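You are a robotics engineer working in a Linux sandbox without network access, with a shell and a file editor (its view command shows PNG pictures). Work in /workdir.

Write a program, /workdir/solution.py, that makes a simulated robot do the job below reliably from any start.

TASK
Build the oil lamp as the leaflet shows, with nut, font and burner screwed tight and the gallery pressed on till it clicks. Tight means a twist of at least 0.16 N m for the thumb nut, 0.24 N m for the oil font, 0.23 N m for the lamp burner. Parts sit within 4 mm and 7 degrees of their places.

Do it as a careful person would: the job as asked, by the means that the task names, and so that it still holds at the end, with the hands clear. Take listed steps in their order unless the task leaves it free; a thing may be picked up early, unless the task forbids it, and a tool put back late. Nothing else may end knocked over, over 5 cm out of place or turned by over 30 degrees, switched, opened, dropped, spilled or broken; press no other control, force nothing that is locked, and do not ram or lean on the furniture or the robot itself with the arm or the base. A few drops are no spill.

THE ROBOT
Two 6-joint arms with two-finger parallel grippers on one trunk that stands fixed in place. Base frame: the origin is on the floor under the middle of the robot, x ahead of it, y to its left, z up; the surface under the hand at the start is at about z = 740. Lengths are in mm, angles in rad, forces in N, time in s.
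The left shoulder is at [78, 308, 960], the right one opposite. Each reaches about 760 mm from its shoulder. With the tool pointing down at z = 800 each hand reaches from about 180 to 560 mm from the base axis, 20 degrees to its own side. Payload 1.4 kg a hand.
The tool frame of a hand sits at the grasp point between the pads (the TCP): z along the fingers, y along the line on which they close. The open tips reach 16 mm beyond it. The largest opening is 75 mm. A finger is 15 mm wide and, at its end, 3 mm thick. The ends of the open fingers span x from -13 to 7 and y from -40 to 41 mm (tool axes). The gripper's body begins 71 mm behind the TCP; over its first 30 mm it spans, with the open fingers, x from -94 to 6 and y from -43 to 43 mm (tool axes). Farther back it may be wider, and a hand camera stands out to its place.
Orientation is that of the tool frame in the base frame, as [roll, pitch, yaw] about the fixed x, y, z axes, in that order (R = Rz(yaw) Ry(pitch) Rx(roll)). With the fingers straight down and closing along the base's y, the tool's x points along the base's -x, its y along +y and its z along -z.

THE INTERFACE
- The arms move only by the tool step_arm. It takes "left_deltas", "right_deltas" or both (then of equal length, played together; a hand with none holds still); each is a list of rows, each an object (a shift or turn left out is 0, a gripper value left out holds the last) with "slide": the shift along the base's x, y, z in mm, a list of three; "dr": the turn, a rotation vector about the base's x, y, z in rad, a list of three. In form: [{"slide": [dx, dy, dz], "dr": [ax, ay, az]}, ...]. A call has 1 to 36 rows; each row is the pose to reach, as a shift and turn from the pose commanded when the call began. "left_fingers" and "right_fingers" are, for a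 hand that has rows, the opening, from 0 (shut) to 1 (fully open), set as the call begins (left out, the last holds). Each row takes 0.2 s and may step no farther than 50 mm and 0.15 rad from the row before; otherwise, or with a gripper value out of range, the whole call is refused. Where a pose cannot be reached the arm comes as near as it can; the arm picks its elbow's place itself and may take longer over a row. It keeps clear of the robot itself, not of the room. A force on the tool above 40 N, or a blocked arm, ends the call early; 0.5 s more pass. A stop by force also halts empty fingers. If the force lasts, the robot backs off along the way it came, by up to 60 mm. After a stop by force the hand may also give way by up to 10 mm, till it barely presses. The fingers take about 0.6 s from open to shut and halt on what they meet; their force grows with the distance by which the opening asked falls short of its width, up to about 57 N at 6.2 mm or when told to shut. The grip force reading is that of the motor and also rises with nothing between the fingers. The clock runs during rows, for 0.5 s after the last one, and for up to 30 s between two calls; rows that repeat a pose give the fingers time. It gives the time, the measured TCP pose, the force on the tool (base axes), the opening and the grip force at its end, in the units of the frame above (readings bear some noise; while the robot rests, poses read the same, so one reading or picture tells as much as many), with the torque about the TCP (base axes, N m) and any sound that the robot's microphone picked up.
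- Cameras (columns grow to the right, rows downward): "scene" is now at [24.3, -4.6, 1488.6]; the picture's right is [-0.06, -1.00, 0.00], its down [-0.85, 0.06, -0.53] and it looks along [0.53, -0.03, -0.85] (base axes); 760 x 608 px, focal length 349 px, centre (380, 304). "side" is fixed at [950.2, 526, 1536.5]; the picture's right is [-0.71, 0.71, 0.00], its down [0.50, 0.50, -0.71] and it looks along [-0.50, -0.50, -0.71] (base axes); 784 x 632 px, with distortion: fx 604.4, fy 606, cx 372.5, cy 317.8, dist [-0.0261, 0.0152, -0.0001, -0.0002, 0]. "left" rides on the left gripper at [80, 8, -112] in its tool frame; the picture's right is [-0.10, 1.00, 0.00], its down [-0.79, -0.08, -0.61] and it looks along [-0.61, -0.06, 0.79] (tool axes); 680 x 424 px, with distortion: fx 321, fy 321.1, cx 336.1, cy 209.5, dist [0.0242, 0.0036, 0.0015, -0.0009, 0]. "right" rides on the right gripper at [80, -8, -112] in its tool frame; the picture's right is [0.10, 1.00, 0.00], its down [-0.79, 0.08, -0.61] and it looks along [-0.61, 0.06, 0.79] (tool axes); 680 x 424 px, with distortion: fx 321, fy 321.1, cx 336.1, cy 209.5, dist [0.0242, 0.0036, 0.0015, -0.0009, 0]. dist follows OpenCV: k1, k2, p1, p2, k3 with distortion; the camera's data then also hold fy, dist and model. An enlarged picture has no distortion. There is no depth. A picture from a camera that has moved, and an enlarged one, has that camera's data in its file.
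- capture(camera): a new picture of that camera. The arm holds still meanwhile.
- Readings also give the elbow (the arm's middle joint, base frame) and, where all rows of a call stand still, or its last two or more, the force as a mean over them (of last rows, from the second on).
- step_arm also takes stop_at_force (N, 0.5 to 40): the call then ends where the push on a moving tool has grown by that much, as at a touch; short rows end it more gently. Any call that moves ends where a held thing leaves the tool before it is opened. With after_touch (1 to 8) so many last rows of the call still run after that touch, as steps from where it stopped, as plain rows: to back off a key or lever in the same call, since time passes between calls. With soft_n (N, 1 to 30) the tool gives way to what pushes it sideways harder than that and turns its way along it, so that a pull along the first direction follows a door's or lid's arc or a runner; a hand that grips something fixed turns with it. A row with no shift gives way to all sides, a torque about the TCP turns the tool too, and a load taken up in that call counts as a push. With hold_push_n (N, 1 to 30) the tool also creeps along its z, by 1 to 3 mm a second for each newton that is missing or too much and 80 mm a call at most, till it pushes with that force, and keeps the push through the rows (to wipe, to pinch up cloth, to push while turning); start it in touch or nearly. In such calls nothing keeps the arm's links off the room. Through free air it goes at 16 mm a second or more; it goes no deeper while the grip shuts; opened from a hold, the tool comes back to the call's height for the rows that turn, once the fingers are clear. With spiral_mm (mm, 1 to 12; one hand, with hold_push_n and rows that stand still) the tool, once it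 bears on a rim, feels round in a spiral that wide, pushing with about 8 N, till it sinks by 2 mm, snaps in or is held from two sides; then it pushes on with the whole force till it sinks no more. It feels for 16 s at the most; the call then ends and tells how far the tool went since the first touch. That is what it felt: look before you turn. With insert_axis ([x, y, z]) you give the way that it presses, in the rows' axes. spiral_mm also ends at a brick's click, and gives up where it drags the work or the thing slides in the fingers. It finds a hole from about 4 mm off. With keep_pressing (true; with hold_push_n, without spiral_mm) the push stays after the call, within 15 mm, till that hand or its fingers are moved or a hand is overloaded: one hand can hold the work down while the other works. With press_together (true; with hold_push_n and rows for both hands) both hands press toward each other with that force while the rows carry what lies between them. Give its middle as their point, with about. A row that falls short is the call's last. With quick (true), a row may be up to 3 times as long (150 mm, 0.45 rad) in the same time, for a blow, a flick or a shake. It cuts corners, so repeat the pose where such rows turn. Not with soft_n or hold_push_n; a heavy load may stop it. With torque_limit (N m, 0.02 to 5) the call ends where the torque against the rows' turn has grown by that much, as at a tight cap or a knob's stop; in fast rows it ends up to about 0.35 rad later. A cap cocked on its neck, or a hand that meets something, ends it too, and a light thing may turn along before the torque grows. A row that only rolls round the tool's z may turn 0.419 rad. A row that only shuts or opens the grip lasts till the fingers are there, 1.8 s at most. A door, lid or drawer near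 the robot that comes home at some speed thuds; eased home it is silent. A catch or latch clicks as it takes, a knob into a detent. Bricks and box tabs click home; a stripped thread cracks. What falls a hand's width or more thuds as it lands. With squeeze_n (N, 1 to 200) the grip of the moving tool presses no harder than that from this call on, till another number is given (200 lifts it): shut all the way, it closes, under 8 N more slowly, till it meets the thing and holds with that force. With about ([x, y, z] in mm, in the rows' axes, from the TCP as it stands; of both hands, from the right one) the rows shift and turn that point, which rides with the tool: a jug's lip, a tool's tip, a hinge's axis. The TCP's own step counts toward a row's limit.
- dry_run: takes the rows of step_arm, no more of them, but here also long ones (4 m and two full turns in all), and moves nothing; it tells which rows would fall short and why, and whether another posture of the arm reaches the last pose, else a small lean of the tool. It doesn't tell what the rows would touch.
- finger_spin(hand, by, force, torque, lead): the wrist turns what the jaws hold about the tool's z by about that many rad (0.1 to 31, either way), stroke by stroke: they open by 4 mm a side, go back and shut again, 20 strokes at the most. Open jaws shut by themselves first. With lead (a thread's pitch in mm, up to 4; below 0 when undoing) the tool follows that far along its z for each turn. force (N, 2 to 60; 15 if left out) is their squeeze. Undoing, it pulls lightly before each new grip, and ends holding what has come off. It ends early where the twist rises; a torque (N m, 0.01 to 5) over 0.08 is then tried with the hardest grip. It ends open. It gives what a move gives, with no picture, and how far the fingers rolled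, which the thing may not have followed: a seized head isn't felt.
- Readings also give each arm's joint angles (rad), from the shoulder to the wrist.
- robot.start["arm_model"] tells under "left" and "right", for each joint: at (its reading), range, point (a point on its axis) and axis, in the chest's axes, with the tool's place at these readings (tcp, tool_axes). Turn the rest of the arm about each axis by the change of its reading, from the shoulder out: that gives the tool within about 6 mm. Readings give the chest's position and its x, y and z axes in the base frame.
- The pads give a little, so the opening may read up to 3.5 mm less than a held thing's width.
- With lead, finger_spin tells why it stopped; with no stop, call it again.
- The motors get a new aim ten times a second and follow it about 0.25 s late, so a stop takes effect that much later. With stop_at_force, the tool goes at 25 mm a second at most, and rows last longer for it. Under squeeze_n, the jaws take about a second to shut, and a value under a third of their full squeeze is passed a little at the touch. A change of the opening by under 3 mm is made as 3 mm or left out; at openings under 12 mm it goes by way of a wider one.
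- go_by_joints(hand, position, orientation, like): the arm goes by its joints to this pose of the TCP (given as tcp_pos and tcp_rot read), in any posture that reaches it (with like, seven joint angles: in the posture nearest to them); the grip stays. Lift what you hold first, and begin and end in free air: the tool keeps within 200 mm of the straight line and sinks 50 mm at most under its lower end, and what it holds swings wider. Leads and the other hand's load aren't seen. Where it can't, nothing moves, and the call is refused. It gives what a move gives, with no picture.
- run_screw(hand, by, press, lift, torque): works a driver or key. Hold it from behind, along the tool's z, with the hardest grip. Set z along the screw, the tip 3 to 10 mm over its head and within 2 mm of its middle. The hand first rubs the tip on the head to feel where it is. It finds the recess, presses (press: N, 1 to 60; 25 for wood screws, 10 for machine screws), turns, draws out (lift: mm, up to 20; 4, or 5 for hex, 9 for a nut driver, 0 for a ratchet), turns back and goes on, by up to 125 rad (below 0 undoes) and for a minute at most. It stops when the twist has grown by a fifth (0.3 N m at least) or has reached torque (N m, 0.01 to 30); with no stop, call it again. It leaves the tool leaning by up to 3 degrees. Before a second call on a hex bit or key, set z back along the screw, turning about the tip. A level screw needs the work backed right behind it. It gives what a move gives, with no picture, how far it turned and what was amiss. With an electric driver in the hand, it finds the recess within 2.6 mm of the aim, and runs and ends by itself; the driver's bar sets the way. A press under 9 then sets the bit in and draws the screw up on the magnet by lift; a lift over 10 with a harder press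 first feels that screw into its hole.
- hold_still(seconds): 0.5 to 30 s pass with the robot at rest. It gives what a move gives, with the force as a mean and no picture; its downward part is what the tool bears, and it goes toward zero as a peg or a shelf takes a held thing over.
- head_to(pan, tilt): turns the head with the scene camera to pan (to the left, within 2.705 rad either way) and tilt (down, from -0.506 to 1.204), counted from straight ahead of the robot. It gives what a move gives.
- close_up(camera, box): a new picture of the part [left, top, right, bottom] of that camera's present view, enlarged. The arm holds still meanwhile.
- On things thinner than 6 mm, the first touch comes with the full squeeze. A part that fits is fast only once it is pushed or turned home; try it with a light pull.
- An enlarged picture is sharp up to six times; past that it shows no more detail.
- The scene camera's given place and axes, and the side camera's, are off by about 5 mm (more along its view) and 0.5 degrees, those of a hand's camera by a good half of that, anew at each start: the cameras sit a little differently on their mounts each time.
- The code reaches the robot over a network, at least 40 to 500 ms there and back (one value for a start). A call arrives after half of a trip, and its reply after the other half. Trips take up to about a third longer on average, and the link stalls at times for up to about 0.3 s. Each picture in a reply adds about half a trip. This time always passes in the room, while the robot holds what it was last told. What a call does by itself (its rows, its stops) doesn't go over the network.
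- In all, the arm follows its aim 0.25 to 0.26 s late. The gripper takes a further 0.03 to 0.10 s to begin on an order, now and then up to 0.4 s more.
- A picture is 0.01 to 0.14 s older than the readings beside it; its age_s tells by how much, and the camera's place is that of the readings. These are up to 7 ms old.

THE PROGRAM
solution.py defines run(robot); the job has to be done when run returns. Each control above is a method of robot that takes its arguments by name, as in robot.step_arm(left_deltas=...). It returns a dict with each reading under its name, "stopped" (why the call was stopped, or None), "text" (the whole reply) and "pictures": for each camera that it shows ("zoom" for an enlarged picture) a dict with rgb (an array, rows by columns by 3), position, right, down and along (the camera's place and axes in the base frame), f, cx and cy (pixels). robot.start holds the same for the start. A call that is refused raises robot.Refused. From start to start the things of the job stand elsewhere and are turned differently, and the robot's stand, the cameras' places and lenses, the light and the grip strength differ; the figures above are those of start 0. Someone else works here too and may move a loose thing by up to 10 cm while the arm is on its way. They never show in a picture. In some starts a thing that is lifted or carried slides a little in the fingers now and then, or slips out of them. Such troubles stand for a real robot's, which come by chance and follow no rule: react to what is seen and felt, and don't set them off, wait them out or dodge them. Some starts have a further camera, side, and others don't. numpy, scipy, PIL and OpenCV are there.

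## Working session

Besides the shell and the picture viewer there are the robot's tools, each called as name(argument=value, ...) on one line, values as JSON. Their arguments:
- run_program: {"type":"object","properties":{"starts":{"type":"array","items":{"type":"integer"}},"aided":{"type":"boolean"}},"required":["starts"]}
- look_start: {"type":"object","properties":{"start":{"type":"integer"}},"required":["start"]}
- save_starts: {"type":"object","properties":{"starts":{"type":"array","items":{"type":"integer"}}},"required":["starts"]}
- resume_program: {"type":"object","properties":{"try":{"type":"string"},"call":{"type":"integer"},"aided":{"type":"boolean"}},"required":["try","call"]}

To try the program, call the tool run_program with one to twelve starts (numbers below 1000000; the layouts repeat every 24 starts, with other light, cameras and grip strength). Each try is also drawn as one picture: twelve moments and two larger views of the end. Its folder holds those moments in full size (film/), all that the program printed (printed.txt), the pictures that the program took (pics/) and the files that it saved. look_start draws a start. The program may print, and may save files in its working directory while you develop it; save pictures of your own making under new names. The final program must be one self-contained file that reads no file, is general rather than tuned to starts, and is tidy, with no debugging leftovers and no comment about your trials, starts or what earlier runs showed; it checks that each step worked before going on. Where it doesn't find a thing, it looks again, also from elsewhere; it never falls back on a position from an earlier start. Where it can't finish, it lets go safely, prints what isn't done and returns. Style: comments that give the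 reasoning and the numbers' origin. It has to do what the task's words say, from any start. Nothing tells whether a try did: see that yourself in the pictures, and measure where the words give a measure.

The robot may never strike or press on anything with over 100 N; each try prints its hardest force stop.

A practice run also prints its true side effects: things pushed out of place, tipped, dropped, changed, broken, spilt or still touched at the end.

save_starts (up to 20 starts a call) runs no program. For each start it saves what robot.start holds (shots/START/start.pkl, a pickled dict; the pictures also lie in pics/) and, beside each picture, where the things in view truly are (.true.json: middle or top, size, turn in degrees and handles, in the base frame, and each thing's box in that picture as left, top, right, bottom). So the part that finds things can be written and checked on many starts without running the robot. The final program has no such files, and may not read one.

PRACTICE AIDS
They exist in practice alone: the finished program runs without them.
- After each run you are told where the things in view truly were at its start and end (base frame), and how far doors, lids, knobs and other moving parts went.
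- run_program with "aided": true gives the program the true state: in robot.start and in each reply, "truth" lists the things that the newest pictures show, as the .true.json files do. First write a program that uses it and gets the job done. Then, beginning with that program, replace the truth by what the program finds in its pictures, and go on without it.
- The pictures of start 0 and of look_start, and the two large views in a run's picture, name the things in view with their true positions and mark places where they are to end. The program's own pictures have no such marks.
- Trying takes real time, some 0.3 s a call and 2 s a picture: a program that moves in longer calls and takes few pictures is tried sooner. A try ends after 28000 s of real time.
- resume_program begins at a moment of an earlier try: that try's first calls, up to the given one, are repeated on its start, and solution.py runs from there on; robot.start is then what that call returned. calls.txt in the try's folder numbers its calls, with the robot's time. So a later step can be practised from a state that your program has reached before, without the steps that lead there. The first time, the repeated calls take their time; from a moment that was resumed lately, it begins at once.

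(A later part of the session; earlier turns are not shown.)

```bash
cd /workdir; cat src/3_vision.py src/4_world.py
```

```text
# ---------------------------------------------------------------------------- pictures

class View:
    """One picture, free of distortion, with the pose that the robot states for its camera."""

    def __init__(self, camera, stated, f, c, rgb):
        self.camera, self.stated, self.f, self.c, self.rgb = camera, stated, f, c, rgb
        self.size = np.array(rgb.shape[1::-1])
        self.smaller = {}

    @classmethod
    def of(cls, camera, picture):
        axes = np.array([picture['right'], picture['down'], picture['along']]).T
        f = np.array([picture['f'], picture.get('fy', picture['f'])])
        c = np.array([picture['cx'], picture['cy']]) - 0.5      # pixel 0 spans 0 to 1
        rgb = np.ascontiguousarray(picture['rgb'])
        if 'dist' in picture:
            rgb = cv2.undistort(rgb, np.array([[f[0], 0, c[0]], [0, f[1], c[1]], [0, 0, 1]]),
                                np.array(picture['dist'], float))
        return cls(camera, pose(Rotation.from_matrix(axes).as_matrix(), picture['position']), f, c, rgb)

    def coarse(self, part, depth):
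        """A copy so small that a search may turn a part that far off in steps of its turn_step:
        its ends then move by 3.6 pixels, about the width of an edge."""
        level = round(np.log(part.reach * part.turn_step * self.f[0] / max(depth, 60) / 3.6) / np.log(1.5))
        if level > 0 and level not in self.smaller:
            size = (self.size / 1.5 ** level).astype(int)
            scale = size / self.size
            self.smaller[level] = View(self.camera, self.stated, self.f * scale, (self.c + 0.5) * scale - 0.5,
                                       cv2.resize(self.rgb, size.tolist(), interpolation=cv2.INTER_AREA))
        return self.smaller.get(level, self)

    def project(self, X):
        return X[..., :2] / np.maximum(X[..., 2:], 1) * self.f + self.c

    def inside(self, X, border=4):
        uv = self.project(X)
        return (X[..., 2] > 20) & ((uv > border) & (uv < self.size - 1 - border)).all(-1)

    def sample(self, image, X):
        u, v = np.round(self.project(X)).astype(int).clip(0, self.size - 1).T
        return image[v, u]

    @cached_property
    def gradient(self):
        """Of the logarithm, so that shade doesn't weaken an edge, in units of the grain."""
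        image = cv2.GaussianBlur(np.log(self.rgb.astype(np.float32) + 40), (0, 0), 0.9)
        gx, gy = cv2.Sobel(image, -1, 1, 0, scale=1 / 8), cv2.Sobel(image, -1, 0, 1, scale=1 / 8)
        grain = max(float(np.median(norm(gx[::3, ::3]))), 0.002)
        return gx / grain, gy / grain

    @cached_property
    def edge_maps(self):
        """For 12 directions, how surely an edge faces that way, from 0 to 1, a little spread."""
        gx, gy = self.gradient
        xx, xy, yy = (gx * gx).sum(2), (gx * gy).sum(2), (gy * gy).sum(2)
        maps = []
        for a in np.arange(12) * np.pi / 12:
            c, s = float(np.cos(a)), float(np.sin(a))
            share = (c * c * xx + 2 * c * s * xy + s * s * yy) / (xx + yy + 9)
            maps.append(cv2.GaussianBlur(np.square(np.square(share)), (0, 0), 1.3))
        maps = np.array(maps)
        maps[:, [0, -1]] = maps[:, :, [0, -1]] = 0
        return maps


def unhidden(X, pieces):
    """Which of the points no piece hides; all in the camera's frame."""
    seen = np.ones(len(X), bool)
    for shape, T in pieces:
        centre = apply(T, shape.centre)
        near = seen & (norm(np.cross(unit(X), centre)) < shape.reach)
        if near.any():
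            back = inv(T)
            seen[near] = ~shape.hides(apply(back, X[near]), back[:3, 3])
    return seen


def placed(pieces, T):
    return [(shape, T @ P) for shape, P in pieces]


class Outline:
    """The lines of some pieces that a view should show: points X in the camera's frame, and the
    lines' normals in the picture. The thing is at T, and others may hide it."""

    def __init__(self, view, pieces, T, others=(), most=150):
        self.view, self.T = view, T
        pieces = placed(pieces, T)
        spacing = 4 * max(norm(T[:3, 3]), 60) / view.f[0]      # 4 pixels
        found = []
        for shape, P in pieces:
            X, tangent, normal = shape.edges(inv(P)[:3, 3], spacing)
            found.append((apply(P, X), tangent @ P[:3, :3].T, normal @ P[:3, :3].T))
        X, tangent, normal = [np.vstack(column) for column in zip(*found)]
        keep = np.flatnonzero(view.inside(X))
        keep = keep[::len(keep) // (2 * most) + 1]
        keep = keep[unhidden(X[keep] + 0.15 * normal[keep], pieces + list(others))]
        self.X = X[keep]
        self.uv = view.project(self.X)
        run = unit(view.project(self.X + 0.05 * tangent[keep]) - self.uv)
        self.normal = np.c_[run[:, 1], -run[:, 0]]

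    def __len__(self):
        return len(self.X)

    def scan(self, shifts, maps=None):
        """How well the outline lies on edges after each of many shifts in space."""
        maps = self.view.edge_maps if maps is None else maps
        width, height = self.view.size
        X, shifts = self.X.astype(np.float32), shifts.astype(np.float32)
        scale = 1 / np.maximum(X[:, 2] + shifts[:, 2:], 1)
        u, v = [((X[:, k] + shifts[:, k, None]) * scale * float(self.view.f[k]) + float(self.view.c[k] + 0.5))
                .clip(0, self.view.size[k] - 1).astype(np.int32) for k in (0, 1)]
        facing = np.round(np.arctan2(self.normal[:, 1], self.normal[:, 0]) * 12 / np.pi).astype(int) % 12
        return maps.take((facing * height + v) * width + u).mean(1)

    def slopes(self, X, normal):
        """Pixels along the normals per nudge of the thing."""
        a = normal * self.view.f / X[:, 2:]
        g = np.c_[a, -(a * X[:, :2]).sum(1) / X[:, 2]]
        return np.c_[np.cross(X - self.T[:3, 3], g), g]

    def match(self, tolerance):
        """Pairs each point with the edge across it, within about so many pixels. Gives the share
        of points that have one, and the normal equations of the nudge that lays them on it."""
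        tolerance = max(tolerance, 0.12 * self.view.f[0] / norm(self.T[:3, 3]))     # the profiles' error
        reach = np.ceil(2.2 * tolerance) + 1
        offsets = np.arange(-reach, reach + 1)
        at = (self.uv[:, None] + offsets[:, None] * self.normal[:, None]).astype(np.float32)
        gx, gy = [cv2.remap(g, at[..., 0], at[..., 1], cv2.INTER_LINEAR) for g in self.view.gradient]
        nx, ny = self.normal[:, 0, None, None], self.normal[:, 1, None, None]
        across, askew = norm(gx * nx + gy * ny), norm(gy * nx - gx * ny)[:, 1:-1]
        left, mid, right = across[:, :-2], across[:, 1:-1], across[:, 2:]
        peak = (mid > left) & (mid >= right) & (mid > 2.2) & (askew < 0.45 * mid + 0.7)
        vertex = offsets[1:-1] + 0.5 * (left - right) / np.minimum(left - 2 * mid + right, -1e-6)
        miss = np.where(peak, vertex, 0)
        weight = peak * mid / (mid + 4) * np.exp(-0.5 * (miss / tolerance) ** 2)
        best = np.arange(len(self)), weight.argmax(1)
        miss, weight = miss[best], weight[best]
        # Neighbours err alike, so an outline counts as 60 points at the most.
        A = self.slopes(self.X, self.normal)
        weighted = A.T * weight / (max(0.6, tolerance / 2) ** 2 * max(1, len(self) / 60))
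        return (weight > 0.25).mean(), weighted @ A, weighted @ miss


TOLERANCES = (5, 3.5, 2.5, 1.8, 1.3, 1.0)       # pixels, from a rough start to a close fit
FEWEST_POINTS = 14
SEEN = 0.5      # a thing in its place has 0.7 to 0.95 of its outline on edges, a chance fit under 0.4


def fitting(shares):
    return sum(share > SEEN for share in shares.values())


# ---------------------------------------------------------------------------- what is where

# The errors of an arm, as they showed against things at known places: for each joint an offset,
# a sag per N m, a backlash and a drift with the posture; then the pose of its foot and of its
# camera. Here are their usual values and their spread from start to start.
OFFSET, SAG, PLAY, DRIFT, FOOT, LENS = [slice(6 * k, 6 * k + 6) for k in range(6)]
DRIFT_SPREAD = np.array([0.05, 0.03, 0.04, 0.06, 0.07, 0.06]) * DEG
ARM_USUAL = np.r_[np.zeros(6), np.array([0, 0.05, 0.05, 0.3, 0.9, 0, 0.11, 0, 0, 0, 0.05, 0.04]) * DEG,
                  np.zeros(7), -0.8 * DEG, np.zeros(10)]
ARM_SPREAD = np.r_[np.array([1.5, 1, 1, 2.5, 2.5, 2.5, 0, 0.03, 0.06, 0.2, 0.5, 0,
                             0.04, 0.02, 0.02, 0.02, 0.04, 0.03]) * DEG, DRIFT_SPREAD,
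                   0.5 * DEG, 0.6 * DEG, 0, 10, 10, 4, [0.3 * DEG] * 3, [3] * 3]


class World:
    """An extended Kalman filter over the errors of the arms and cameras and the poses of the
    things. A thing's pose is kept in the frame of what bears it: the table (None), a hand or
    the base. So a held part and the lamp are known to each other far better than to the room."""

    def __init__(self, mounts):
        self.mount = mounts
        self.slot, count = {}, 0
        for key in [*SIDE, 'scene', *PARTS]:
            self.slot[key] = slice(count, count + (36 if key in SIDE else 6))
            count = self.slot[key].stop
        self.P = np.zeros((count, count))
        self.error = {hand: ARM_USUAL.copy() for hand in SIDE} | {'scene': np.zeros(6)}
        self.local, self.parent, self.last_seen = {}, {}, {}
        self.q, self.width = {}, {}
        self.play = {hand: np.zeros(6) for hand in SIDE}
        for hand in SIDE:
            self.widen(hand, ARM_SPREAD)
        self.widen('scene', [0.6 * DEG] * 3 + [7] * 3)

    def widen(self, key, spread):
        self.P[self.slot[key], self.slot[key]] += np.diag(np.square(spread))

    def loosen(self, name, tilt=0.0, turn=0.0, side=0.0, axial=0.0):
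        """Allows for a thing having moved, in its own axes."""
        self.widen(name, [tilt, tilt, turn * bool(PARTS[name].period), side, side, axial])

    def stray(self, name, across, high=0.0):
        """Allows for a thing having moved across the table, however it lies."""
        axes = self.pose(name)[:3, :3]
        self.P[self.slot[name], self.slot[name]][3:, 3:] += axes.T @ np.diag([across, across, high]) ** 2 @ axes

    def jostle(self, name, mm):
        """Allows for a thing having been touched, where it lies or on the lamp."""
        flat = abs(self.pose(name)[2, 2]) > 0.999 and self.parent[name] is None
        self.loosen(name, tilt=0 if flat else 0.02 * mm, turn=0.015 * mm)
        self.stray(name, mm, 0 if flat else mm / 3)

    def forget(self, name):
        if name in self.local:
            self.last_seen[name] = self.middle(name)
        self.P[self.slot[name]] = self.P[:, self.slot[name]] = 0
        self.local.pop(name, None)
        self.parent.pop(name, None)

    def put(self, name, T, parent=None, **spread):
        local = inv(self.pose(parent)) @ T
        self.forget(name)
        self.local[name], self.parent[name] = local, parent
        self.loosen(name, **spread)

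    def turn_over(self, name):
        """Takes the other end of a reversible part for its foot."""
        self.put(name, self.pose(name) @ pose(rx(np.pi), 2 * PARTS[name].middle), self.parent[name])
        self.jostle(name, 3)

    def middle(self, name):
        return apply(self.pose(name), PARTS[name].middle)

    def on_axis(self, height):
        return apply(self.pose('base'), [0, 0, height])

    def on_lamp(self, name):
        return inv(self.pose('base')) @ self.pose(name)

    def lamp_top(self, without=None):
        return max([PARTS['base'].height] + [self.local[name][2, 3] + PARTS[name].height
                                             for name in self.borne_by('base') if name != without])

    def borne_by(self, parent):
        return [name for name in self.local if self.parent[name] == parent]

    def move_arm(self, hand, q):
        """Takes a new reading: the backlash changes sides, and the drift is drawn anew in part."""
        step = q - self.q.get(hand, q)
        self.q[hand] = q
        self.play[hand] = np.clip(self.play[hand] - step / 0.002, -1, 1)
        kept = np.exp(-np.abs(step) / 0.05 - norm(step) / 0.5)
        self.error[hand][DRIFT] *= kept
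        k = self.slot[hand].start + np.arange(36)[DRIFT]
        self.P[k] *= kept[:, None]
        self.P[:, k] *= kept
        self.P[k, k] += (1 - kept ** 2) * DRIFT_SPREAD ** 2

    def load_torques(self, hand, q):
        return sum((joint_torques(hand, q, [0, 0, -9.81 * PARTS[name].kg],
                                  apply(self.local[name], PARTS[name].mass_centre))
                    for name in self.borne_by(hand)), np.zeros(6))

    def foot(self, hand):
        p = shoulder(hand) - [0, 0, 40]
        return shift(p) @ step_of(self.error[hand][FOOT]) @ shift(-p)

    def joint_error(self, hand, q):
        """True less read joint angles, and the torques that bend the arm."""
        e = self.error[hand]
        torques = weight_torques(*linkage(hand, q + e[OFFSET])) + self.load_torques(hand, q)
        return e[OFFSET] + e[SAG] * torques + e[PLAY] * self.play[hand] + e[DRIFT], torques

    def reading_for(self, hand, T):
        """The joint readings at which the tool truly is at T."""
        q = inverse(hand, inv(self.foot(hand)) @ T)
        return q - self.joint_error(hand, q - self.error[hand][OFFSET])[0]

    def pose(self, key):
        if key is None:
            return EYE
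        if key in SIDE:
            return self.foot(key) @ forward(key, self.q[key] + self.joint_error(key, self.q[key])[0])
        return self.pose(self.parent[key]) @ self.local[key]

    def frame(self, key):
        """A pose, with its twist per unit of each entry of the state."""
        J = np.zeros((6, len(self.P)))
        if key is None:
            return EYE, J
        if key in SIDE:
            error, torques = self.joint_error(key, self.q[key])
            T, points, axes = linkage(key, self.q[key] + error)
            foot = self.foot(key)
            points, axes = apply(foot, points), axes @ foot[:3, :3].T
            S = np.c_[axes, np.cross(points, axes)].T
            J[:, self.slot[key]][:, :30] = np.c_[S, S * torques, S * self.play[key], S,
                                                 twists(points[0] - [0, 0, 40])]
            return foot @ T, J
        T, J = self.frame(self.parent[key])
        T = T @ self.local[key]
        J[:, self.slot[key]] = twists(T[:3, 3], T[:3, :3])
        return T, J

    def camera(self, camera, stated=None):
        """The same for a camera; the head's stays put, and needs its stated pose."""
        if camera == 'scene':
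            T, J = nudge(stated, self.error['scene']), self.frame(None)[1]
            J[:, self.slot['scene']] = twists(T[:3, 3])
            return T, J
        T, J = self.frame(camera)
        T = T @ self.mount[camera] @ step_of(self.error[camera][LENS])
        J[:, self.slot[camera]][:, LENS] = twists(T[:3, 3], T[:3, :3])
        return T, J

    def eye(self, view):
        return self.camera(view.camera, view.stated)[0]

    def screens(self, view):
        """By name, the pieces that can hide something, in the camera's frame."""
        back = inv(self.eye(view))
        out = {hand: placed(hand_pieces(self.width[hand]) + [(CAMERA, EYE)] * (hand != view.camera),
                            back @ self.pose(hand))
               + placed(arm_pieces(hand, self.q[hand]), back @ self.foot(hand)) for hand in SIDE}
        return out | {name: placed(PARTS[name].pieces, back @ self.pose(name))
                      for name in self.local if not PARTS[name].glass}

    def outlines(self, view, names, most):
        """For the things in sight: the outline, and its nudge per unit of the state."""
        C, Jc = self.camera(view.camera, view.stated)
        screens, out = self.screens(view), {}
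        owners = np.array([key for key, pieces in screens.items() for _ in pieces])
        pieces = [piece for pieces in screens.values() for piece in pieces]
        centres = np.array([apply(T, shape.centre) for shape, T in pieces])
        spans = np.array([shape.reach for shape, _ in pieces]) / norm(centres)
        spans = np.where(spans < 1, np.arcsin(spans.clip(0, 1)), np.pi)
        for name in names:
            part = PARTS[name]
            T, J = self.frame(name)
            seen = inv(C) @ T
            middle = apply(seen, part.middle)
            if not view.inside(middle, -1.5 * part.reach * view.f[0] / max(middle[2], 20)):
                continue
            apart = np.arccos((unit(centres) @ unit(middle)).clip(-1, 1))
            near = (apart < spans + np.arcsin(min(1, part.reach / norm(middle)))) & (owners != name)
            outline = Outline(view, part.pieces, seen, [pieces[k] for k in np.flatnonzero(near)], most)
            if len(outline) >= FEWEST_POINTS:
                out[name] = outline, np.linalg.solve(twists(T[:3, 3], C[:3, :3]), J - Jc)
        return out

    def pair_up(self, view, names):
        """Finds each outline roughly, in as wide a window as its uncertainty asks for. Of the
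        likely places it takes those that agree best with one error of the camera."""
        found, sure = [], []
        for name, (outline, J) in self.outlines(view, names, 50).items():
            middle = outline.X.mean(0)
            H = outline.slopes(np.array([middle, middle]), np.eye(2)) @ J
            spread = np.sqrt(np.diag(H @ self.P @ H.T).max())
            if spread < 2:
                sure.append(name)
            span = np.arange(0, min(3.2 * spread + 5, 160), 2.0)
            moves = grid(*[np.r_[-span[:0:-1], span]] * 2)
            score = outline.scan(np.c_[moves * middle[2] / view.f, 0 * moves[:, 0]])
            score = (score - min(np.median(score), 0.15)) * min(1, len(outline) / 50) ** 0.5
            square = score.reshape(2 * len(span) - 1, -1).astype(np.float32)
            peaks = np.flatnonzero((square == cv2.dilate(square, np.ones((3, 3)))).ravel()
                                   & (score > max(0.1, score.max() / 2)))
            peaks = peaks[np.argsort(-score[peaks])[:25]]
            if len(peaks):
                found.append((name, H, moves[peaks], score[peaks], 1.5 + 0.02 * np.ptp(outline.uv, axis=0).max()))
        if not found:
            return sure, []
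        found.sort(key=lambda entry: -entry[3][0])
        H = np.vstack([entry[1] for entry in found])
        prior = H @ self.P @ H.T + np.diag(np.repeat([entry[4] for entry in found], 2) ** 2)
        seeds = sorted((-score, i, j) for i, entry in enumerate(found) for j, score in enumerate(entry[3][:3]))
        best = 0, []
        for _, first, choice in seeds[:20]:
            mean, C, total, pairs = np.zeros(len(H)), prior, 0, []
            for i in sorted(range(len(found)), key=lambda i: i != first):
                name, slopes, moves, scores, _ = found[i]
                k = slice(2 * i, 2 * i + 2)
                weight, miss = np.linalg.inv(C[k, k]), moves - mean[k]
                chi = (miss @ weight * miss).sum(1)
                gain = np.where(chi < 16, scores - 0.012 * chi, -1)
                j = choice if i == first else gain.argmax()
                if gain[j] >= 0.1:
                    total += gain[j] ** 2
                    pairs.append((name, slopes / 2, moves[j] / 2))      # good to 2 pixels
                    K = C[:, k] @ weight
                    mean, C = mean + K @ miss[j], C - K @ C[k]
            if total > best[0]:
                best = total, pairs
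        return list(dict.fromkeys([pair[0] for pair in best[1]] + sure)), [pair[1:] for pair in best[1]]

    def observe(self, view, names=None, least=1):
        """Fits the state to a picture, unless fewer than least things fit then. Gives, for each
        thing that it should show, the share of the outline that lies on edges."""
        names = list(self.local) if names is None else names
        errors, poses = {key: e.copy() for key, e in self.error.items()}, dict(self.local)

        def move_to(x):
            self.error = {key: e + x[self.slot[key]] for key, e in errors.items()}
            self.local = {name: T @ step_of(x[self.slot[name]]) for name, T in poses.items()}

        def solve(rows, x):
            H = np.vstack([row[0] for row in rows])
            miss = np.concatenate([row[1] for row in rows]) + H @ x
            S = H @ self.P @ H.T + np.eye(len(miss))
            K = np.linalg.solve(S, H @ self.P).T
            move_to(K @ miss)
            return K @ miss, K @ H

        x, gain = np.zeros(len(self.P)), np.zeros_like(self.P)
        paired, rows = self.pair_up(view, names)
        if rows:
            x = solve(rows, x)[0]
        for tolerance in TOLERANCES:
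            rows = []
            for outline, J in self.outlines(view, paired, 150).values():
                share, information, pull = outline.match(tolerance)
                if share > 0.35:
                    # However sharp the fit, the shapes and lenses leave this much doubt.
                    doubt = np.r_[[0.002] * 3, 0.08, 0.08, 0.1 + 0.002 * outline.T[2, 3]]
                    C = np.linalg.inv(information + np.diag([0.1] * 3 + [1e-5] * 3))
                    whiten = np.linalg.inv(np.linalg.cholesky(C + np.diag(doubt ** 2)))
                    rows.append((whiten @ J, whiten @ C @ pull))
            if not rows:
                break
            x, gain = solve(rows, x)
        shares = {name: outline.match(1.3)[0] for name, (outline, _) in self.outlines(view, names, 150).items()}
        if rows and fitting(shares) >= least:
            self.P = self.P - gain @ self.P
            self.P = (self.P + self.P.T) / 2
        else:
            move_to(0 * x)
        return shares
```

```bash
cd /workdir; cat src/6_space.py src/9_planner.py
```

```text
# ---------------------------------------------------------------------------- room to move

def finger_balls():
    """Balls (x, y, z, radius) that fill a finger whose pad lies at y = 0."""
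    balls = []
    for z in (14.2, 9, 4, -2, -9, -17, -26, -36, -47, -58):
        r = np.interp(z, *FINGER_SECTIONS[:, :2].T) / 2
        back = np.interp(z, [-50, -30, -18, 0, 16], [-90, -45, -30, -15, -5])       # with its slide
        balls += [(x, r, z, r) for x in np.linspace(back + r, 7 - r, int((7 - back) / max(5, 1.7 * r)) + 1)]
    return np.array(balls)


FINGER_BALLS = finger_balls()
# The palm, the wrist's motor and the bar that carries the camera.
BODY_BALLS = np.vstack([grid(np.linspace(-81, -7, 6), np.linspace(-30, 30, 5), [-84], [15]),
                        grid([-44], [0], [-115, -140, -166], [34]),
                        [(x, 0, -105 - 0.17 * x, 11) for x in range(0, 80, 15)]])
# Balls along the arm, as shares of the way from one of its bends to the next.
ARM_BEND = np.array([0] * 4 + [1] + [2] * 5 + [3] * 2 + [4])
ARM_SHARE = np.array([0, 0.25, 0.5, 0.75, 0, 0, 0.2, 0.4, 0.6, 0.8, 0, 0.5, 0.75])[:, None]
SWING = np.array([550, 450, 400, 260, 200, 130])        # about the mm that the hand sweeps per rad
PARKED = np.array([0, -0.3, 1.6, 0.7, 0, 0])            # high up, and out of the head's sight


def moved(T, balls):
    return joined(balls[..., :3] @ np.swapaxes(T[..., :3, :3], -1, -2) + T[..., None, :3, 3], balls[..., 3])


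def hand_balls(world, hand, width):
    finger = FINGER_BALLS + [0, width / 2, 0, 0]
    camera = joined(world.mount[hand][:3, 3] + [7, 0, -10], 21)
    return np.vstack([finger, finger * [1, -1, 1, 1], BODY_BALLS, camera])


def part_balls(name, T):
    return moved(T, joined(PARTS[name].skin[:, :3], 1))


def arm_balls(joints, axes):
    corners = bends(joints, axes)
    return joined(corners[..., ARM_BEND, :] * (1 - ARM_SHARE) + corners[..., ARM_BEND + 1, :] * ARM_SHARE, 50)


def trunk_gaps(balls):
    """To the robot's shelf, its arms' pedestals and its mast. It stays 29 mm away from them by
    itself, and would cut short a move that comes nearer; 6 mm more allow for the arm's errors."""
    x, y, z, r = np.moveaxis(np.abs(balls), -1, 0)
    shelf = np.sqrt((x - 150).clip(0) ** 2 + (y - 430).clip(0) ** 2 + (z - 830).clip(0) ** 2)
    pedestal = np.hypot((np.hypot(x - 60, y - 300) - 55).clip(0), (z - 1010).clip(0))
    return np.minimum(np.minimum(shelf, pedestal), np.hypot(x, y) - 40) - r - 35


def part_gaps(part, T, balls, far, pieces=None):
    """For each row of balls, its least gap to a part at T; gaps over far don't matter."""
    pieces, gaps = pieces or part.pieces, np.full(balls.shape[:-1], float(far))
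    x, y, z = apply(T, part.middle)
    span = part.reach + far + balls[..., 3]
    near = (np.abs(balls[..., 0] - x) < span) & (np.abs(balls[..., 1] - y) < span) & (balls[..., 2] - z < span)
    if near.any():
        X = balls[near]
        gaps[near] = np.min([shape.gap(apply(inv(T @ P), X[:, :3])) for shape, P in pieces], 0) - X[:, 3]
    return gaps.min(-1)


class Space:
    """What one arm has to keep clear of, but for the things or the arm named in skip."""

    def __init__(self, world, table, hand, skip=()):
        self.world, self.table, self.hand = world, table, hand
        self.foot, self.error = world.foot(hand), world.joint_error(hand, world.q[hand])[0]
        self.things = {name: world.pose(name) for name in world.local
                       if name not in skip and world.parent[name] != hand}
        self.other_arm = np.zeros((0, 4))
        if OTHER[hand] not in skip:
            self.make_way(world.q[OTHER[hand]])

    def make_way(self, reading):
        """Keeps clear of the other arm in a posture."""
        other = OTHER[self.hand]
        tool, *arm = linkage(other, reading + self.world.joint_error(other, reading)[0])
        rough_hand = np.array([(-5, 0, -10, 55), (-45, 0, -70, 70), (-44, 0, -150, 45), (75, 0, -118, 45)])
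        load = [joined(apply(self.world.local[name], PARTS[name].middle), PARTS[name].reach)
                for name in self.world.borne_by(other)]
        balls = np.vstack([moved(tool, np.vstack([rough_hand, *load])), arm_balls(*arm)])
        self.other_arm = np.vstack([self.other_arm, moved(self.world.foot(other), balls)])

    def readings(self, tools):
        return inverse(self.hand, inv(self.foot) @ tools) - self.error

    def clearance(self, readings, balls, far, grazing=False):
        """The least gap to anything in each posture, for the arm and these balls on its tool.
        When grazing, the table counts only if more than the very fingertips touch it."""
        q = readings.reshape(-1, 6)
        tools, *arm = linkage(self.hand, q + self.error)
        balls_now = np.concatenate([moved(self.foot @ tools, balls), moved(self.foot, arm_balls(*arm))], 1)
        z, r = balls_now[..., 2] - TABLE, balls_now[..., 3]
        gaps = np.where((z - 1.3 * r).min(1) > -2.5, far, -1) if grazing else (z - r).min(1)
        # A railing with tall posts runs 45 mm beyond the table's right edge. On the left there
        # is only another table, of which nothing is known.
        across = (balls_now[..., :2] - self.table.T[:2, 3]) @ self.table.T[:2, 1]
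        gaps = np.minimum(gaps, (self.table.half[1] + np.minimum(25 + across, 80 - across) - r).min(1))
        low, high = balls_now.min(1)[:, :3] - 50, balls_now.max(1)[:, :3] + 50
        for name, T in self.things.items():
            middle = apply(T, PARTS[name].middle)
            near = norm(middle - middle.clip(low, high)) < PARTS[name].reach + far
            if near.any():
                gaps[near] = np.minimum(gaps[near], part_gaps(PARTS[name], T, balls_now[near], far))
        if len(self.other_arm):
            few = balls_now[:, ::-3]
            apart = cdist(few[..., :3].reshape(-1, 3), self.other_arm[:, :3]) - self.other_arm[:, 3]
            gaps = np.minimum(gaps, (apart.min(1).reshape(len(q), -1) - few[..., 3]).min(1))
        gaps[trunk_gaps(moved(forward(self.hand, q), balls[::-2])).min(1) < 0] = -1
        return gaps.clip(None, far).reshape(readings.shape[:-1])

    def room(self, tools, balls, far=6):
        """The least gap along each of some short moves: tools holds their steps as its first
        axis. Moves that can't be reached get -1."""
        readings = self.readings(tools)
        gaps = np.where(in_range(readings).all(0), far, -1.0)
        for step in readings:
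            still_free = gaps > 0
            if still_free.any():
                gaps[still_free] = np.minimum(gaps[still_free], self.clearance(step[still_free], balls, far, True))
        return gaps

    def merit(self, tools, balls, heights):
        """Of coming down on each of the tool poses through some heights: for a wide gap, a
        straight wrist and an elbow that has reach to spare."""
        paths = np.array([up(height) @ tools for height in heights])
        gaps, q = self.room(paths, balls), self.readings(paths)
        strain = 2 * norm(q[0, ..., 4:]) + 10 * (CRANK + 0.6 - q[..., 2].min(0)).clip(0)
        return np.where(gaps > 0.5, gaps - strain, -np.inf)

    def route(self, start, goal, balls, margin):
        """Postures that lead to the goal in straight joint moves, or None. It is the shortest
        way over some poses above and behind both ends, whose legs are checked as they come up."""
        ends = np.array([start, goal])
        rng, nodes = np.random.default_rng(0), [ends]
        for q in ends:
            rise, back, tip = grid([0, 40, 90, 150, 260], [0, 70, 160], [0, 0.4]).T
            tools = shift(np.outer(back, -rz(q[0])[:, 0])) @ up(rise) @ forward(self.hand, q)
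            tools[:, :3, :3] = rz(q[0]) @ ry(-tip) @ rz(-q[0]) @ tools[:, :3, :3]
            nodes += [inverse(self.hand, tools[1:]), q + rng.normal(0, 70, (12, 6)) / SWING,
                      [np.r_[q[0], PARKED[1:]]]]
        nodes = np.vstack(nodes + [PARKED])
        gaps = self.clearance(nodes, balls, margin)
        nodes = np.vstack([ends, nodes[2:][in_range(nodes[2:]) & (gaps[2:] > 0.7 * margin)]])

        def free(a, b):
            q = np.linspace(a, b, int(np.abs((b - a) * SWING).sum() / 16) + 3)
            # An end may lie nearer to something; the full margin is due 200 mm from it.
            due = gaps[:2] - 1.5 + np.abs((q[:, None] - ends) * SWING).sum(2) * margin / 200
            due = due.min(1).clip(None, 0.7 * margin)
            return all((self.clearance(q[k::3], balls, margin) >= due[k::3]).all() for k in range(3))

        cost, checked = cdist(nodes * SWING, nodes * SWING) + 40, set()
        for _ in range(250):
            before = dijkstra(cost, indices=1, return_predecessors=True)[1]
            if before[0] < 0:
                break
            path = [0]
            while path[-1] != 1:
                path.append(before[path[-1]])
            for leg in zip(path, path[1:]):
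                if leg not in checked and not free(*nodes[list(leg)]):
                    cost[leg] = cost[leg[::-1]] = np.inf
                    break
                checked.add(leg)
            else:
                return nodes[path[1:]]
        return None

    def viewpoints(self, point, distances, elevations, margin):
        """Postures from which the hand's camera sees a point above its fingers, each with its
        (azimuth from the point, distance, elevation, roll)."""
        choices = grid(np.arange(-np.pi, np.pi, 0.2), distances, elevations, [0, 0.7, -0.7, 1.4, -1.4])
        azimuth, far, elevation, roll = choices.T
        sight = lean(azimuth + np.pi, np.pi / 2 - elevation)
        R = sight @ rz(roll) @ ry(0.33)         # the fingertips show 0.56 rad off the tool's z
        q = self.readings(pose(R, point - far[:, None] * sight[..., 2] - R @ self.world.mount[self.hand][:3, 3]))
        good = in_range(q, 0.12) & (np.abs(q[:, 0]) < 1.7)
        if good.any():
            good[good] = self.clearance(q[good], hand_balls(self.world, self.hand, 75), margin) >= margin
        return q[good], choices[good]


# ---------------------------------------------------------------------------- choosing how

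SPINS = np.arange(32) * np.pi / 16
LIFT = 30       # mm over the table at which a part is taken up or brought down
OVER = 14       # mm over the lamp's top at which a part comes in

# A hold is the tool's pose in the part's frame. A Goal lists poses for the part, with their
# values, from which the tool must be able to rise so far.
Goal = namedtuple('Goal', 'poses values rise')
Plan = namedtuple('Plan', 'merit hand grip hold rise tools')


def despun(hold):
    """The parts are round, so a hold is as good from any side. This is the one from azimuth 0."""
    return spin(-azimuth_of(hold)) @ hold


def trim_gaps(part, holds, width):
    """From the shut fingers to a part's spokes or knob."""
    if not part.trim:
        return np.full(holds.shape[:-2], 9.0)
    finger = FINGER_BALLS + [0, width / 2, 0, 0]
    return part_gaps(part, EYE, moved(holds, np.vstack([finger, finger * [1, -1, 1, 1]])), 9, part.trim)


class Planner:
    """Chooses hands, grips and places. It leaves out the other arm, which can make way."""

    def __init__(self, rig):
        self.rig, self.world = rig, rig.world
        self.lane = None        # from where the base stands to where it is to go
        self.failures, self.rng = 0, np.random.default_rng(0)

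    def whim(self, shape):
        """Chance added to the merits, so that a way that has failed isn't taken again and again."""
        return self.rng.normal(0, min(self.failures, 3), shape)

    def loose(self):
        return [name for name in self.world.borne_by(None) if PARTS[name].seat]

    def picks(self, hand, name, skip):
        """For each grip of a part: the best hold at each lean, their merits, and the rise."""
        world, part = self.world, PARTS[name]
        T, space = world.pose(name), self.rig.space(hand, [OTHER[hand], *skip])
        upright = tilt_of(T) < 0.3
        # A fallen part may have its grip so low that only the fingers' very ends get there.
        grips = part.grips[:1] if upright else part.grips + [Grip(part.grips[0].height, part.grips[0].width, 12.5)]
        tilts = np.arange(-28, 65, 6) * DEG if upright else np.arange(-180, 180, 6) * DEG
        for rank, grip in enumerate(grips):
            holds = grip.tool(EYE, np.arctan2(T[2, 1], T[2, 0]) + SPINS, tilts[:, None])
            tools = T @ holds
            rise = max(45, apply(T, part.skin[:, :3])[:, 2].max() - apply(T, [0, 0, grip.height])[2] + 35)
            if world.parent[name] == 'base':
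                rise = max(rise, world.lamp_top(name) + OVER - world.local[name][2, 3])
            slope = np.abs(tools[..., 2, 1])
            usable = (slope < 0.25) & (tools[..., 2, 2] < -0.3) & (trim_gaps(part, holds, grip.width) > 3)
            merits = np.full(usable.shape, -np.inf)
            merits[usable] = space.merit(tools[usable], hand_balls(world, hand, grip.opening), (0, 12, rise / 2, rise))
            # At a lean of 26 degrees the wrist is midway in its range, on the table and the lamp.
            merits -= 20 * slope + 2 * bool(rank) + upright * 0.1 * np.abs(tilts[:, None] / DEG - 26)
            merits += self.whim(merits.shape)
            best = np.arange(len(tilts)), merits.argmax(1)
            good = np.isfinite(merits[best])
            if good.any():
                yield grip, holds[best][good], merits[best][good], rise

    def put(self, hand, name, holds, merits, opening, goal, skip=()):
        """The best pair of a hold and a goal's pose: its merit, the hold's number, and the pose.
        Room is worth 6 at the most, so pairs of low value need not be tried."""
        space, balls = self.rig.space(hand, [OTHER[hand], name, *skip]), hand_balls(self.world, hand, opening)
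        tools = goal.poses @ despun(holds)[:, None]
        values = merits[:, None] + goal.values + self.whim(len(goal.values))
        pairs = np.argwhere(tools[..., 2, 2] < -0.2)
        pairs = pairs[in_range(space.readings(tools[tuple(pairs.T)]))]
        pairs = pairs[np.argsort(-values[tuple(pairs.T)])]
        best = -np.inf, None, None
        for first in range(0, len(pairs), 200):
            chunk = tuple(pairs[first:first + 200].T)
            if values[chunk][0] + 6 < best[0]:
                break
            total = values[chunk] + space.merit(tools[chunk], balls, np.linspace(0, goal.rise, 4))
            k = total.argmax()
            if total[k] > best[0]:
                best = total[k], chunk[0][k], goal.poses[chunk[1][k]]
        return best

    def plan(self, name, goal_for, skip=()):
        """The best way to take a part so that it can be put at its goal, or None."""
        plans = []
        for hand in SIDE:
            goal = goal_for(hand, name)
            for grip, holds, merits, rise in self.picks(hand, name, skip):
                merit, k, T = self.put(hand, name, holds, merits, grip.opening, goal, skip)
                if T is not None:
                    tools = [up(np.linspace(0, rise, 4)) @ self.world.pose(name) @ holds[k],
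                             up(np.linspace(0, goal.rise, 4)) @ T @ despun(holds[k])]
                    plans.append(Plan(merit, hand, grip, holds[k], rise, np.vstack(tools)))
        return max(plans, key=lambda plan: plan.merit, default=None)

    def place_for(self, hand, goal_for):
        """Where to put a part as it truly lies in the fingers."""
        name = self.rig.held(hand)
        T = self.put(hand, name, inv(self.world.local[name])[None], np.zeros(1),
                     min(75, self.world.width[hand] + 16), goal_for(hand, name))[2]
        if T is None:
            raise Trouble(f'the {name} cannot be put down as it is held')
        return T

    def blocker(self, name, goal_for):
        """The loose part that is most in the way of moving another, if any is."""
        others = [other for other in self.loose() if other != name]
        plan = self.plan(name, goal_for, others)
        if plan is None:
            return None
        balls = hand_balls(self.world, plan.hand, plan.grip.opening)

        def gap(other):
            space = self.rig.space(plan.hand, {OTHER[plan.hand], *PARTS} - {other})
            return space.clearance(space.readings(plan.tools), balls, 50, True).min()

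        return min(others, key=gap, default=None)

    def on_lamp(self, hand, name):
        """Low on the rod there may be no room for the hand; from there the part can slide down."""
        part = PARTS[name]
        drops, spins = grid(np.arange(0, 81 if part.seat < 110 else 1, 8), SPINS).T
        return Goal(self.world.pose('base') @ up(part.rest + drops) @ spin(spins), -0.05 * drops,
                    self.world.lamp_top(name) + OVER - part.rest)

    def on_site(self, hand, name):
        return Goal(pose(rz(SPINS), [*self.lane[1], TABLE]), 0 * SPINS, LIFT)

    def on_table(self, hand, name):
        """A free spot. Best the part is set down upright; else so that it falls upright, or
        onto its side with its foot away from the arm, from where the next grip gets it up."""
        part = PARTS[name]
        spots, values = self.free_spots(hand, name)
        tilts = np.arange(-174, 181, 6) * DEG
        rests = np.array([[part.resting_tilt(abs(wrap(tilt + d))) for d in (0, -0.1, 0.1)] for tilt in tilts])
        left = np.minimum(rests, np.pi - rests).max(1) if part.reversible else rests.max(1)
        k, j, azimuth = grid(range(len(spots)), range(len(tilts)), SPINS[::2]).T
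        k, j = k.astype(int), j.astype(int)
        away = -np.sin(tilts[j]) * np.cos(azimuth - heading(hand, spots[k]))
        return Goal(part.lying(rz(azimuth) @ ry(tilts[j]), spots[k]),
                    values[k] - 30 * left[j] - 8 * np.abs(np.abs(tilts) - rests[:, 0])[j] + 3 * away, LIFT)

    def off_lane(self, xy, lane):
        """The distance from the way that the base's plate sweeps; its corners are 92 mm out."""
        start, end = lane
        share = ((xy - start) @ (end - start) / max(norm(end - start), 1) ** 2).clip(0, 1)
        return norm(xy - start - np.multiply.outer(share, end - start)) - PARTS['base'].radius

    def free_spots(self, hand, name):
        """A few spots with room for a part and the fingers, well within reach, with their values."""
        world, part = self.world, PARTS[name]
        xy = self.rig.table.points(20, 40 + part.reach)
        room = np.min([part_gaps(PARTS[other], world.pose(other), joined(joined(xy, TABLE + 10), 0)[:, None], 130)
                       for other in world.local if other != name], 0)
        if self.lane is not None:
            room = np.minimum(room, self.off_lane(xy, self.lane) - 15)
        room -= part.radius if abs(world.pose(name)[2, 2]) > 0.95 else 1.3 * part.reach
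        values = (0.15 * room.clip(None, 50) - 0.006 * norm(xy - world.middle(name)[:2])
                  - 0.04 * (np.abs(distance(hand, xy) - 410) - 60).clip(0) - 50 * (room < 10))
        chosen = []
        for k in np.argsort(-values):
            if len(chosen) < 5 and all(norm(xy[k] - xy[j]) > 60 for j in chosen):
                chosen.append(k)
        return xy[chosen], values[chosen] - values.max()

    def in_lane(self, lane):
        return [name for name in self.world.borne_by(None) if name not in ('base', 'leaflet')
                and self.off_lane(self.world.middle(name)[:2], lane) < PARTS[name].radius + 8]

    def choose_site(self):
        """Each arm must reach the finished lamp's top and have room to watch it. They do so best 410
        to 450 mm from their shoulders, and hardly beyond 490. Each thing to be moved costs 1."""
        world = self.world
        start = world.pose('base')[:2, 3]

        def cost(xy):
            near, far = sorted(distance(hand, xy) for hand in SIDE)
            awkward = 0.04 * (max(far - 450, 0) + max(410 - near, 0)) + 0.2 * max(far - 490, 0)
            if norm(xy - start) < 1:
                return awkward
            if self.rig.table.margin(xy) < 100 or 'block' in self.in_lane((xy, xy)):
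                return np.inf
            return awkward + 1.5 + len(self.in_lane((start, xy))) + 0.002 * norm(xy - start)

        site = min([start, *grid(np.arange(340.0, 481, 10), np.arange(-120.0, 121, 10))], key=cost)
        self.lane = np.array([start, site])

    def strokes(self, name):
        """The hand and the lean that can turn a part farthest at a go, and the azimuths of that arc."""
        world, grip = self.world, PARTS[name].grips[0]
        options = []
        for hand in SIDE:
            space, balls = self.rig.space(hand, [OTHER[hand], name]), hand_balls(world, hand, grip.opening)
            azimuths = heading(hand, world.middle(name)) + np.arange(2, -2, -0.1)
            for tilt in np.arange(0, 50, 5) * DEG:
                tools = grip.tool(world.pose(name), azimuths, tilt)
                free = space.room(np.array([tools, up(25) @ tools]), balls) > 0
                ends = np.flatnonzero(np.diff(np.r_[0, free, 0])).reshape(-1, 2)
                options += [(0.1 * (last - first) - 2 * tilt + self.whim(()) / 5, hand, tilt, azimuths[first:last])
                            for first, last in ends]
        if not options:
            raise Trouble(f'no hand can turn the {name}')
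        return max(options, key=lambda option: option[0])[1:]

    def watch_postures(self, hand, point, tools):
        """For the idle hand, to see a point from the side while the other comes to some poses;
        the best first. Across the worker's line of sight it shows what the worker cannot tell."""
        worker, space = OTHER[hand], self.rig.space(hand)
        stops = [self.world.reading_for(worker, tool) for tool in tools]
        for reading in [*stops, (self.world.q[worker] + stops[-1]) / 2]:
            space.make_way(reading)
        postures, choices = space.viewpoints(point, [270, 320, 380, 440], [0.2, 0.35, 0.5], 30)
        azimuth, far, elevation, roll = choices.T
        cost = (np.abs(np.abs(wrap(azimuth - azimuth_of(tools[0]))) - 1.3) + np.abs(far - 330) / 400 + elevation
                + 0.1 * np.abs(roll) + 0.1 * norm(postures - self.world.q[hand])
                + (0.4 - SIDE[hand] * np.sin(azimuth)).clip(0))        # on its own side, it is out of the way
        return postures[np.argsort(cost + self.whim(len(cost)) / 10)]
```

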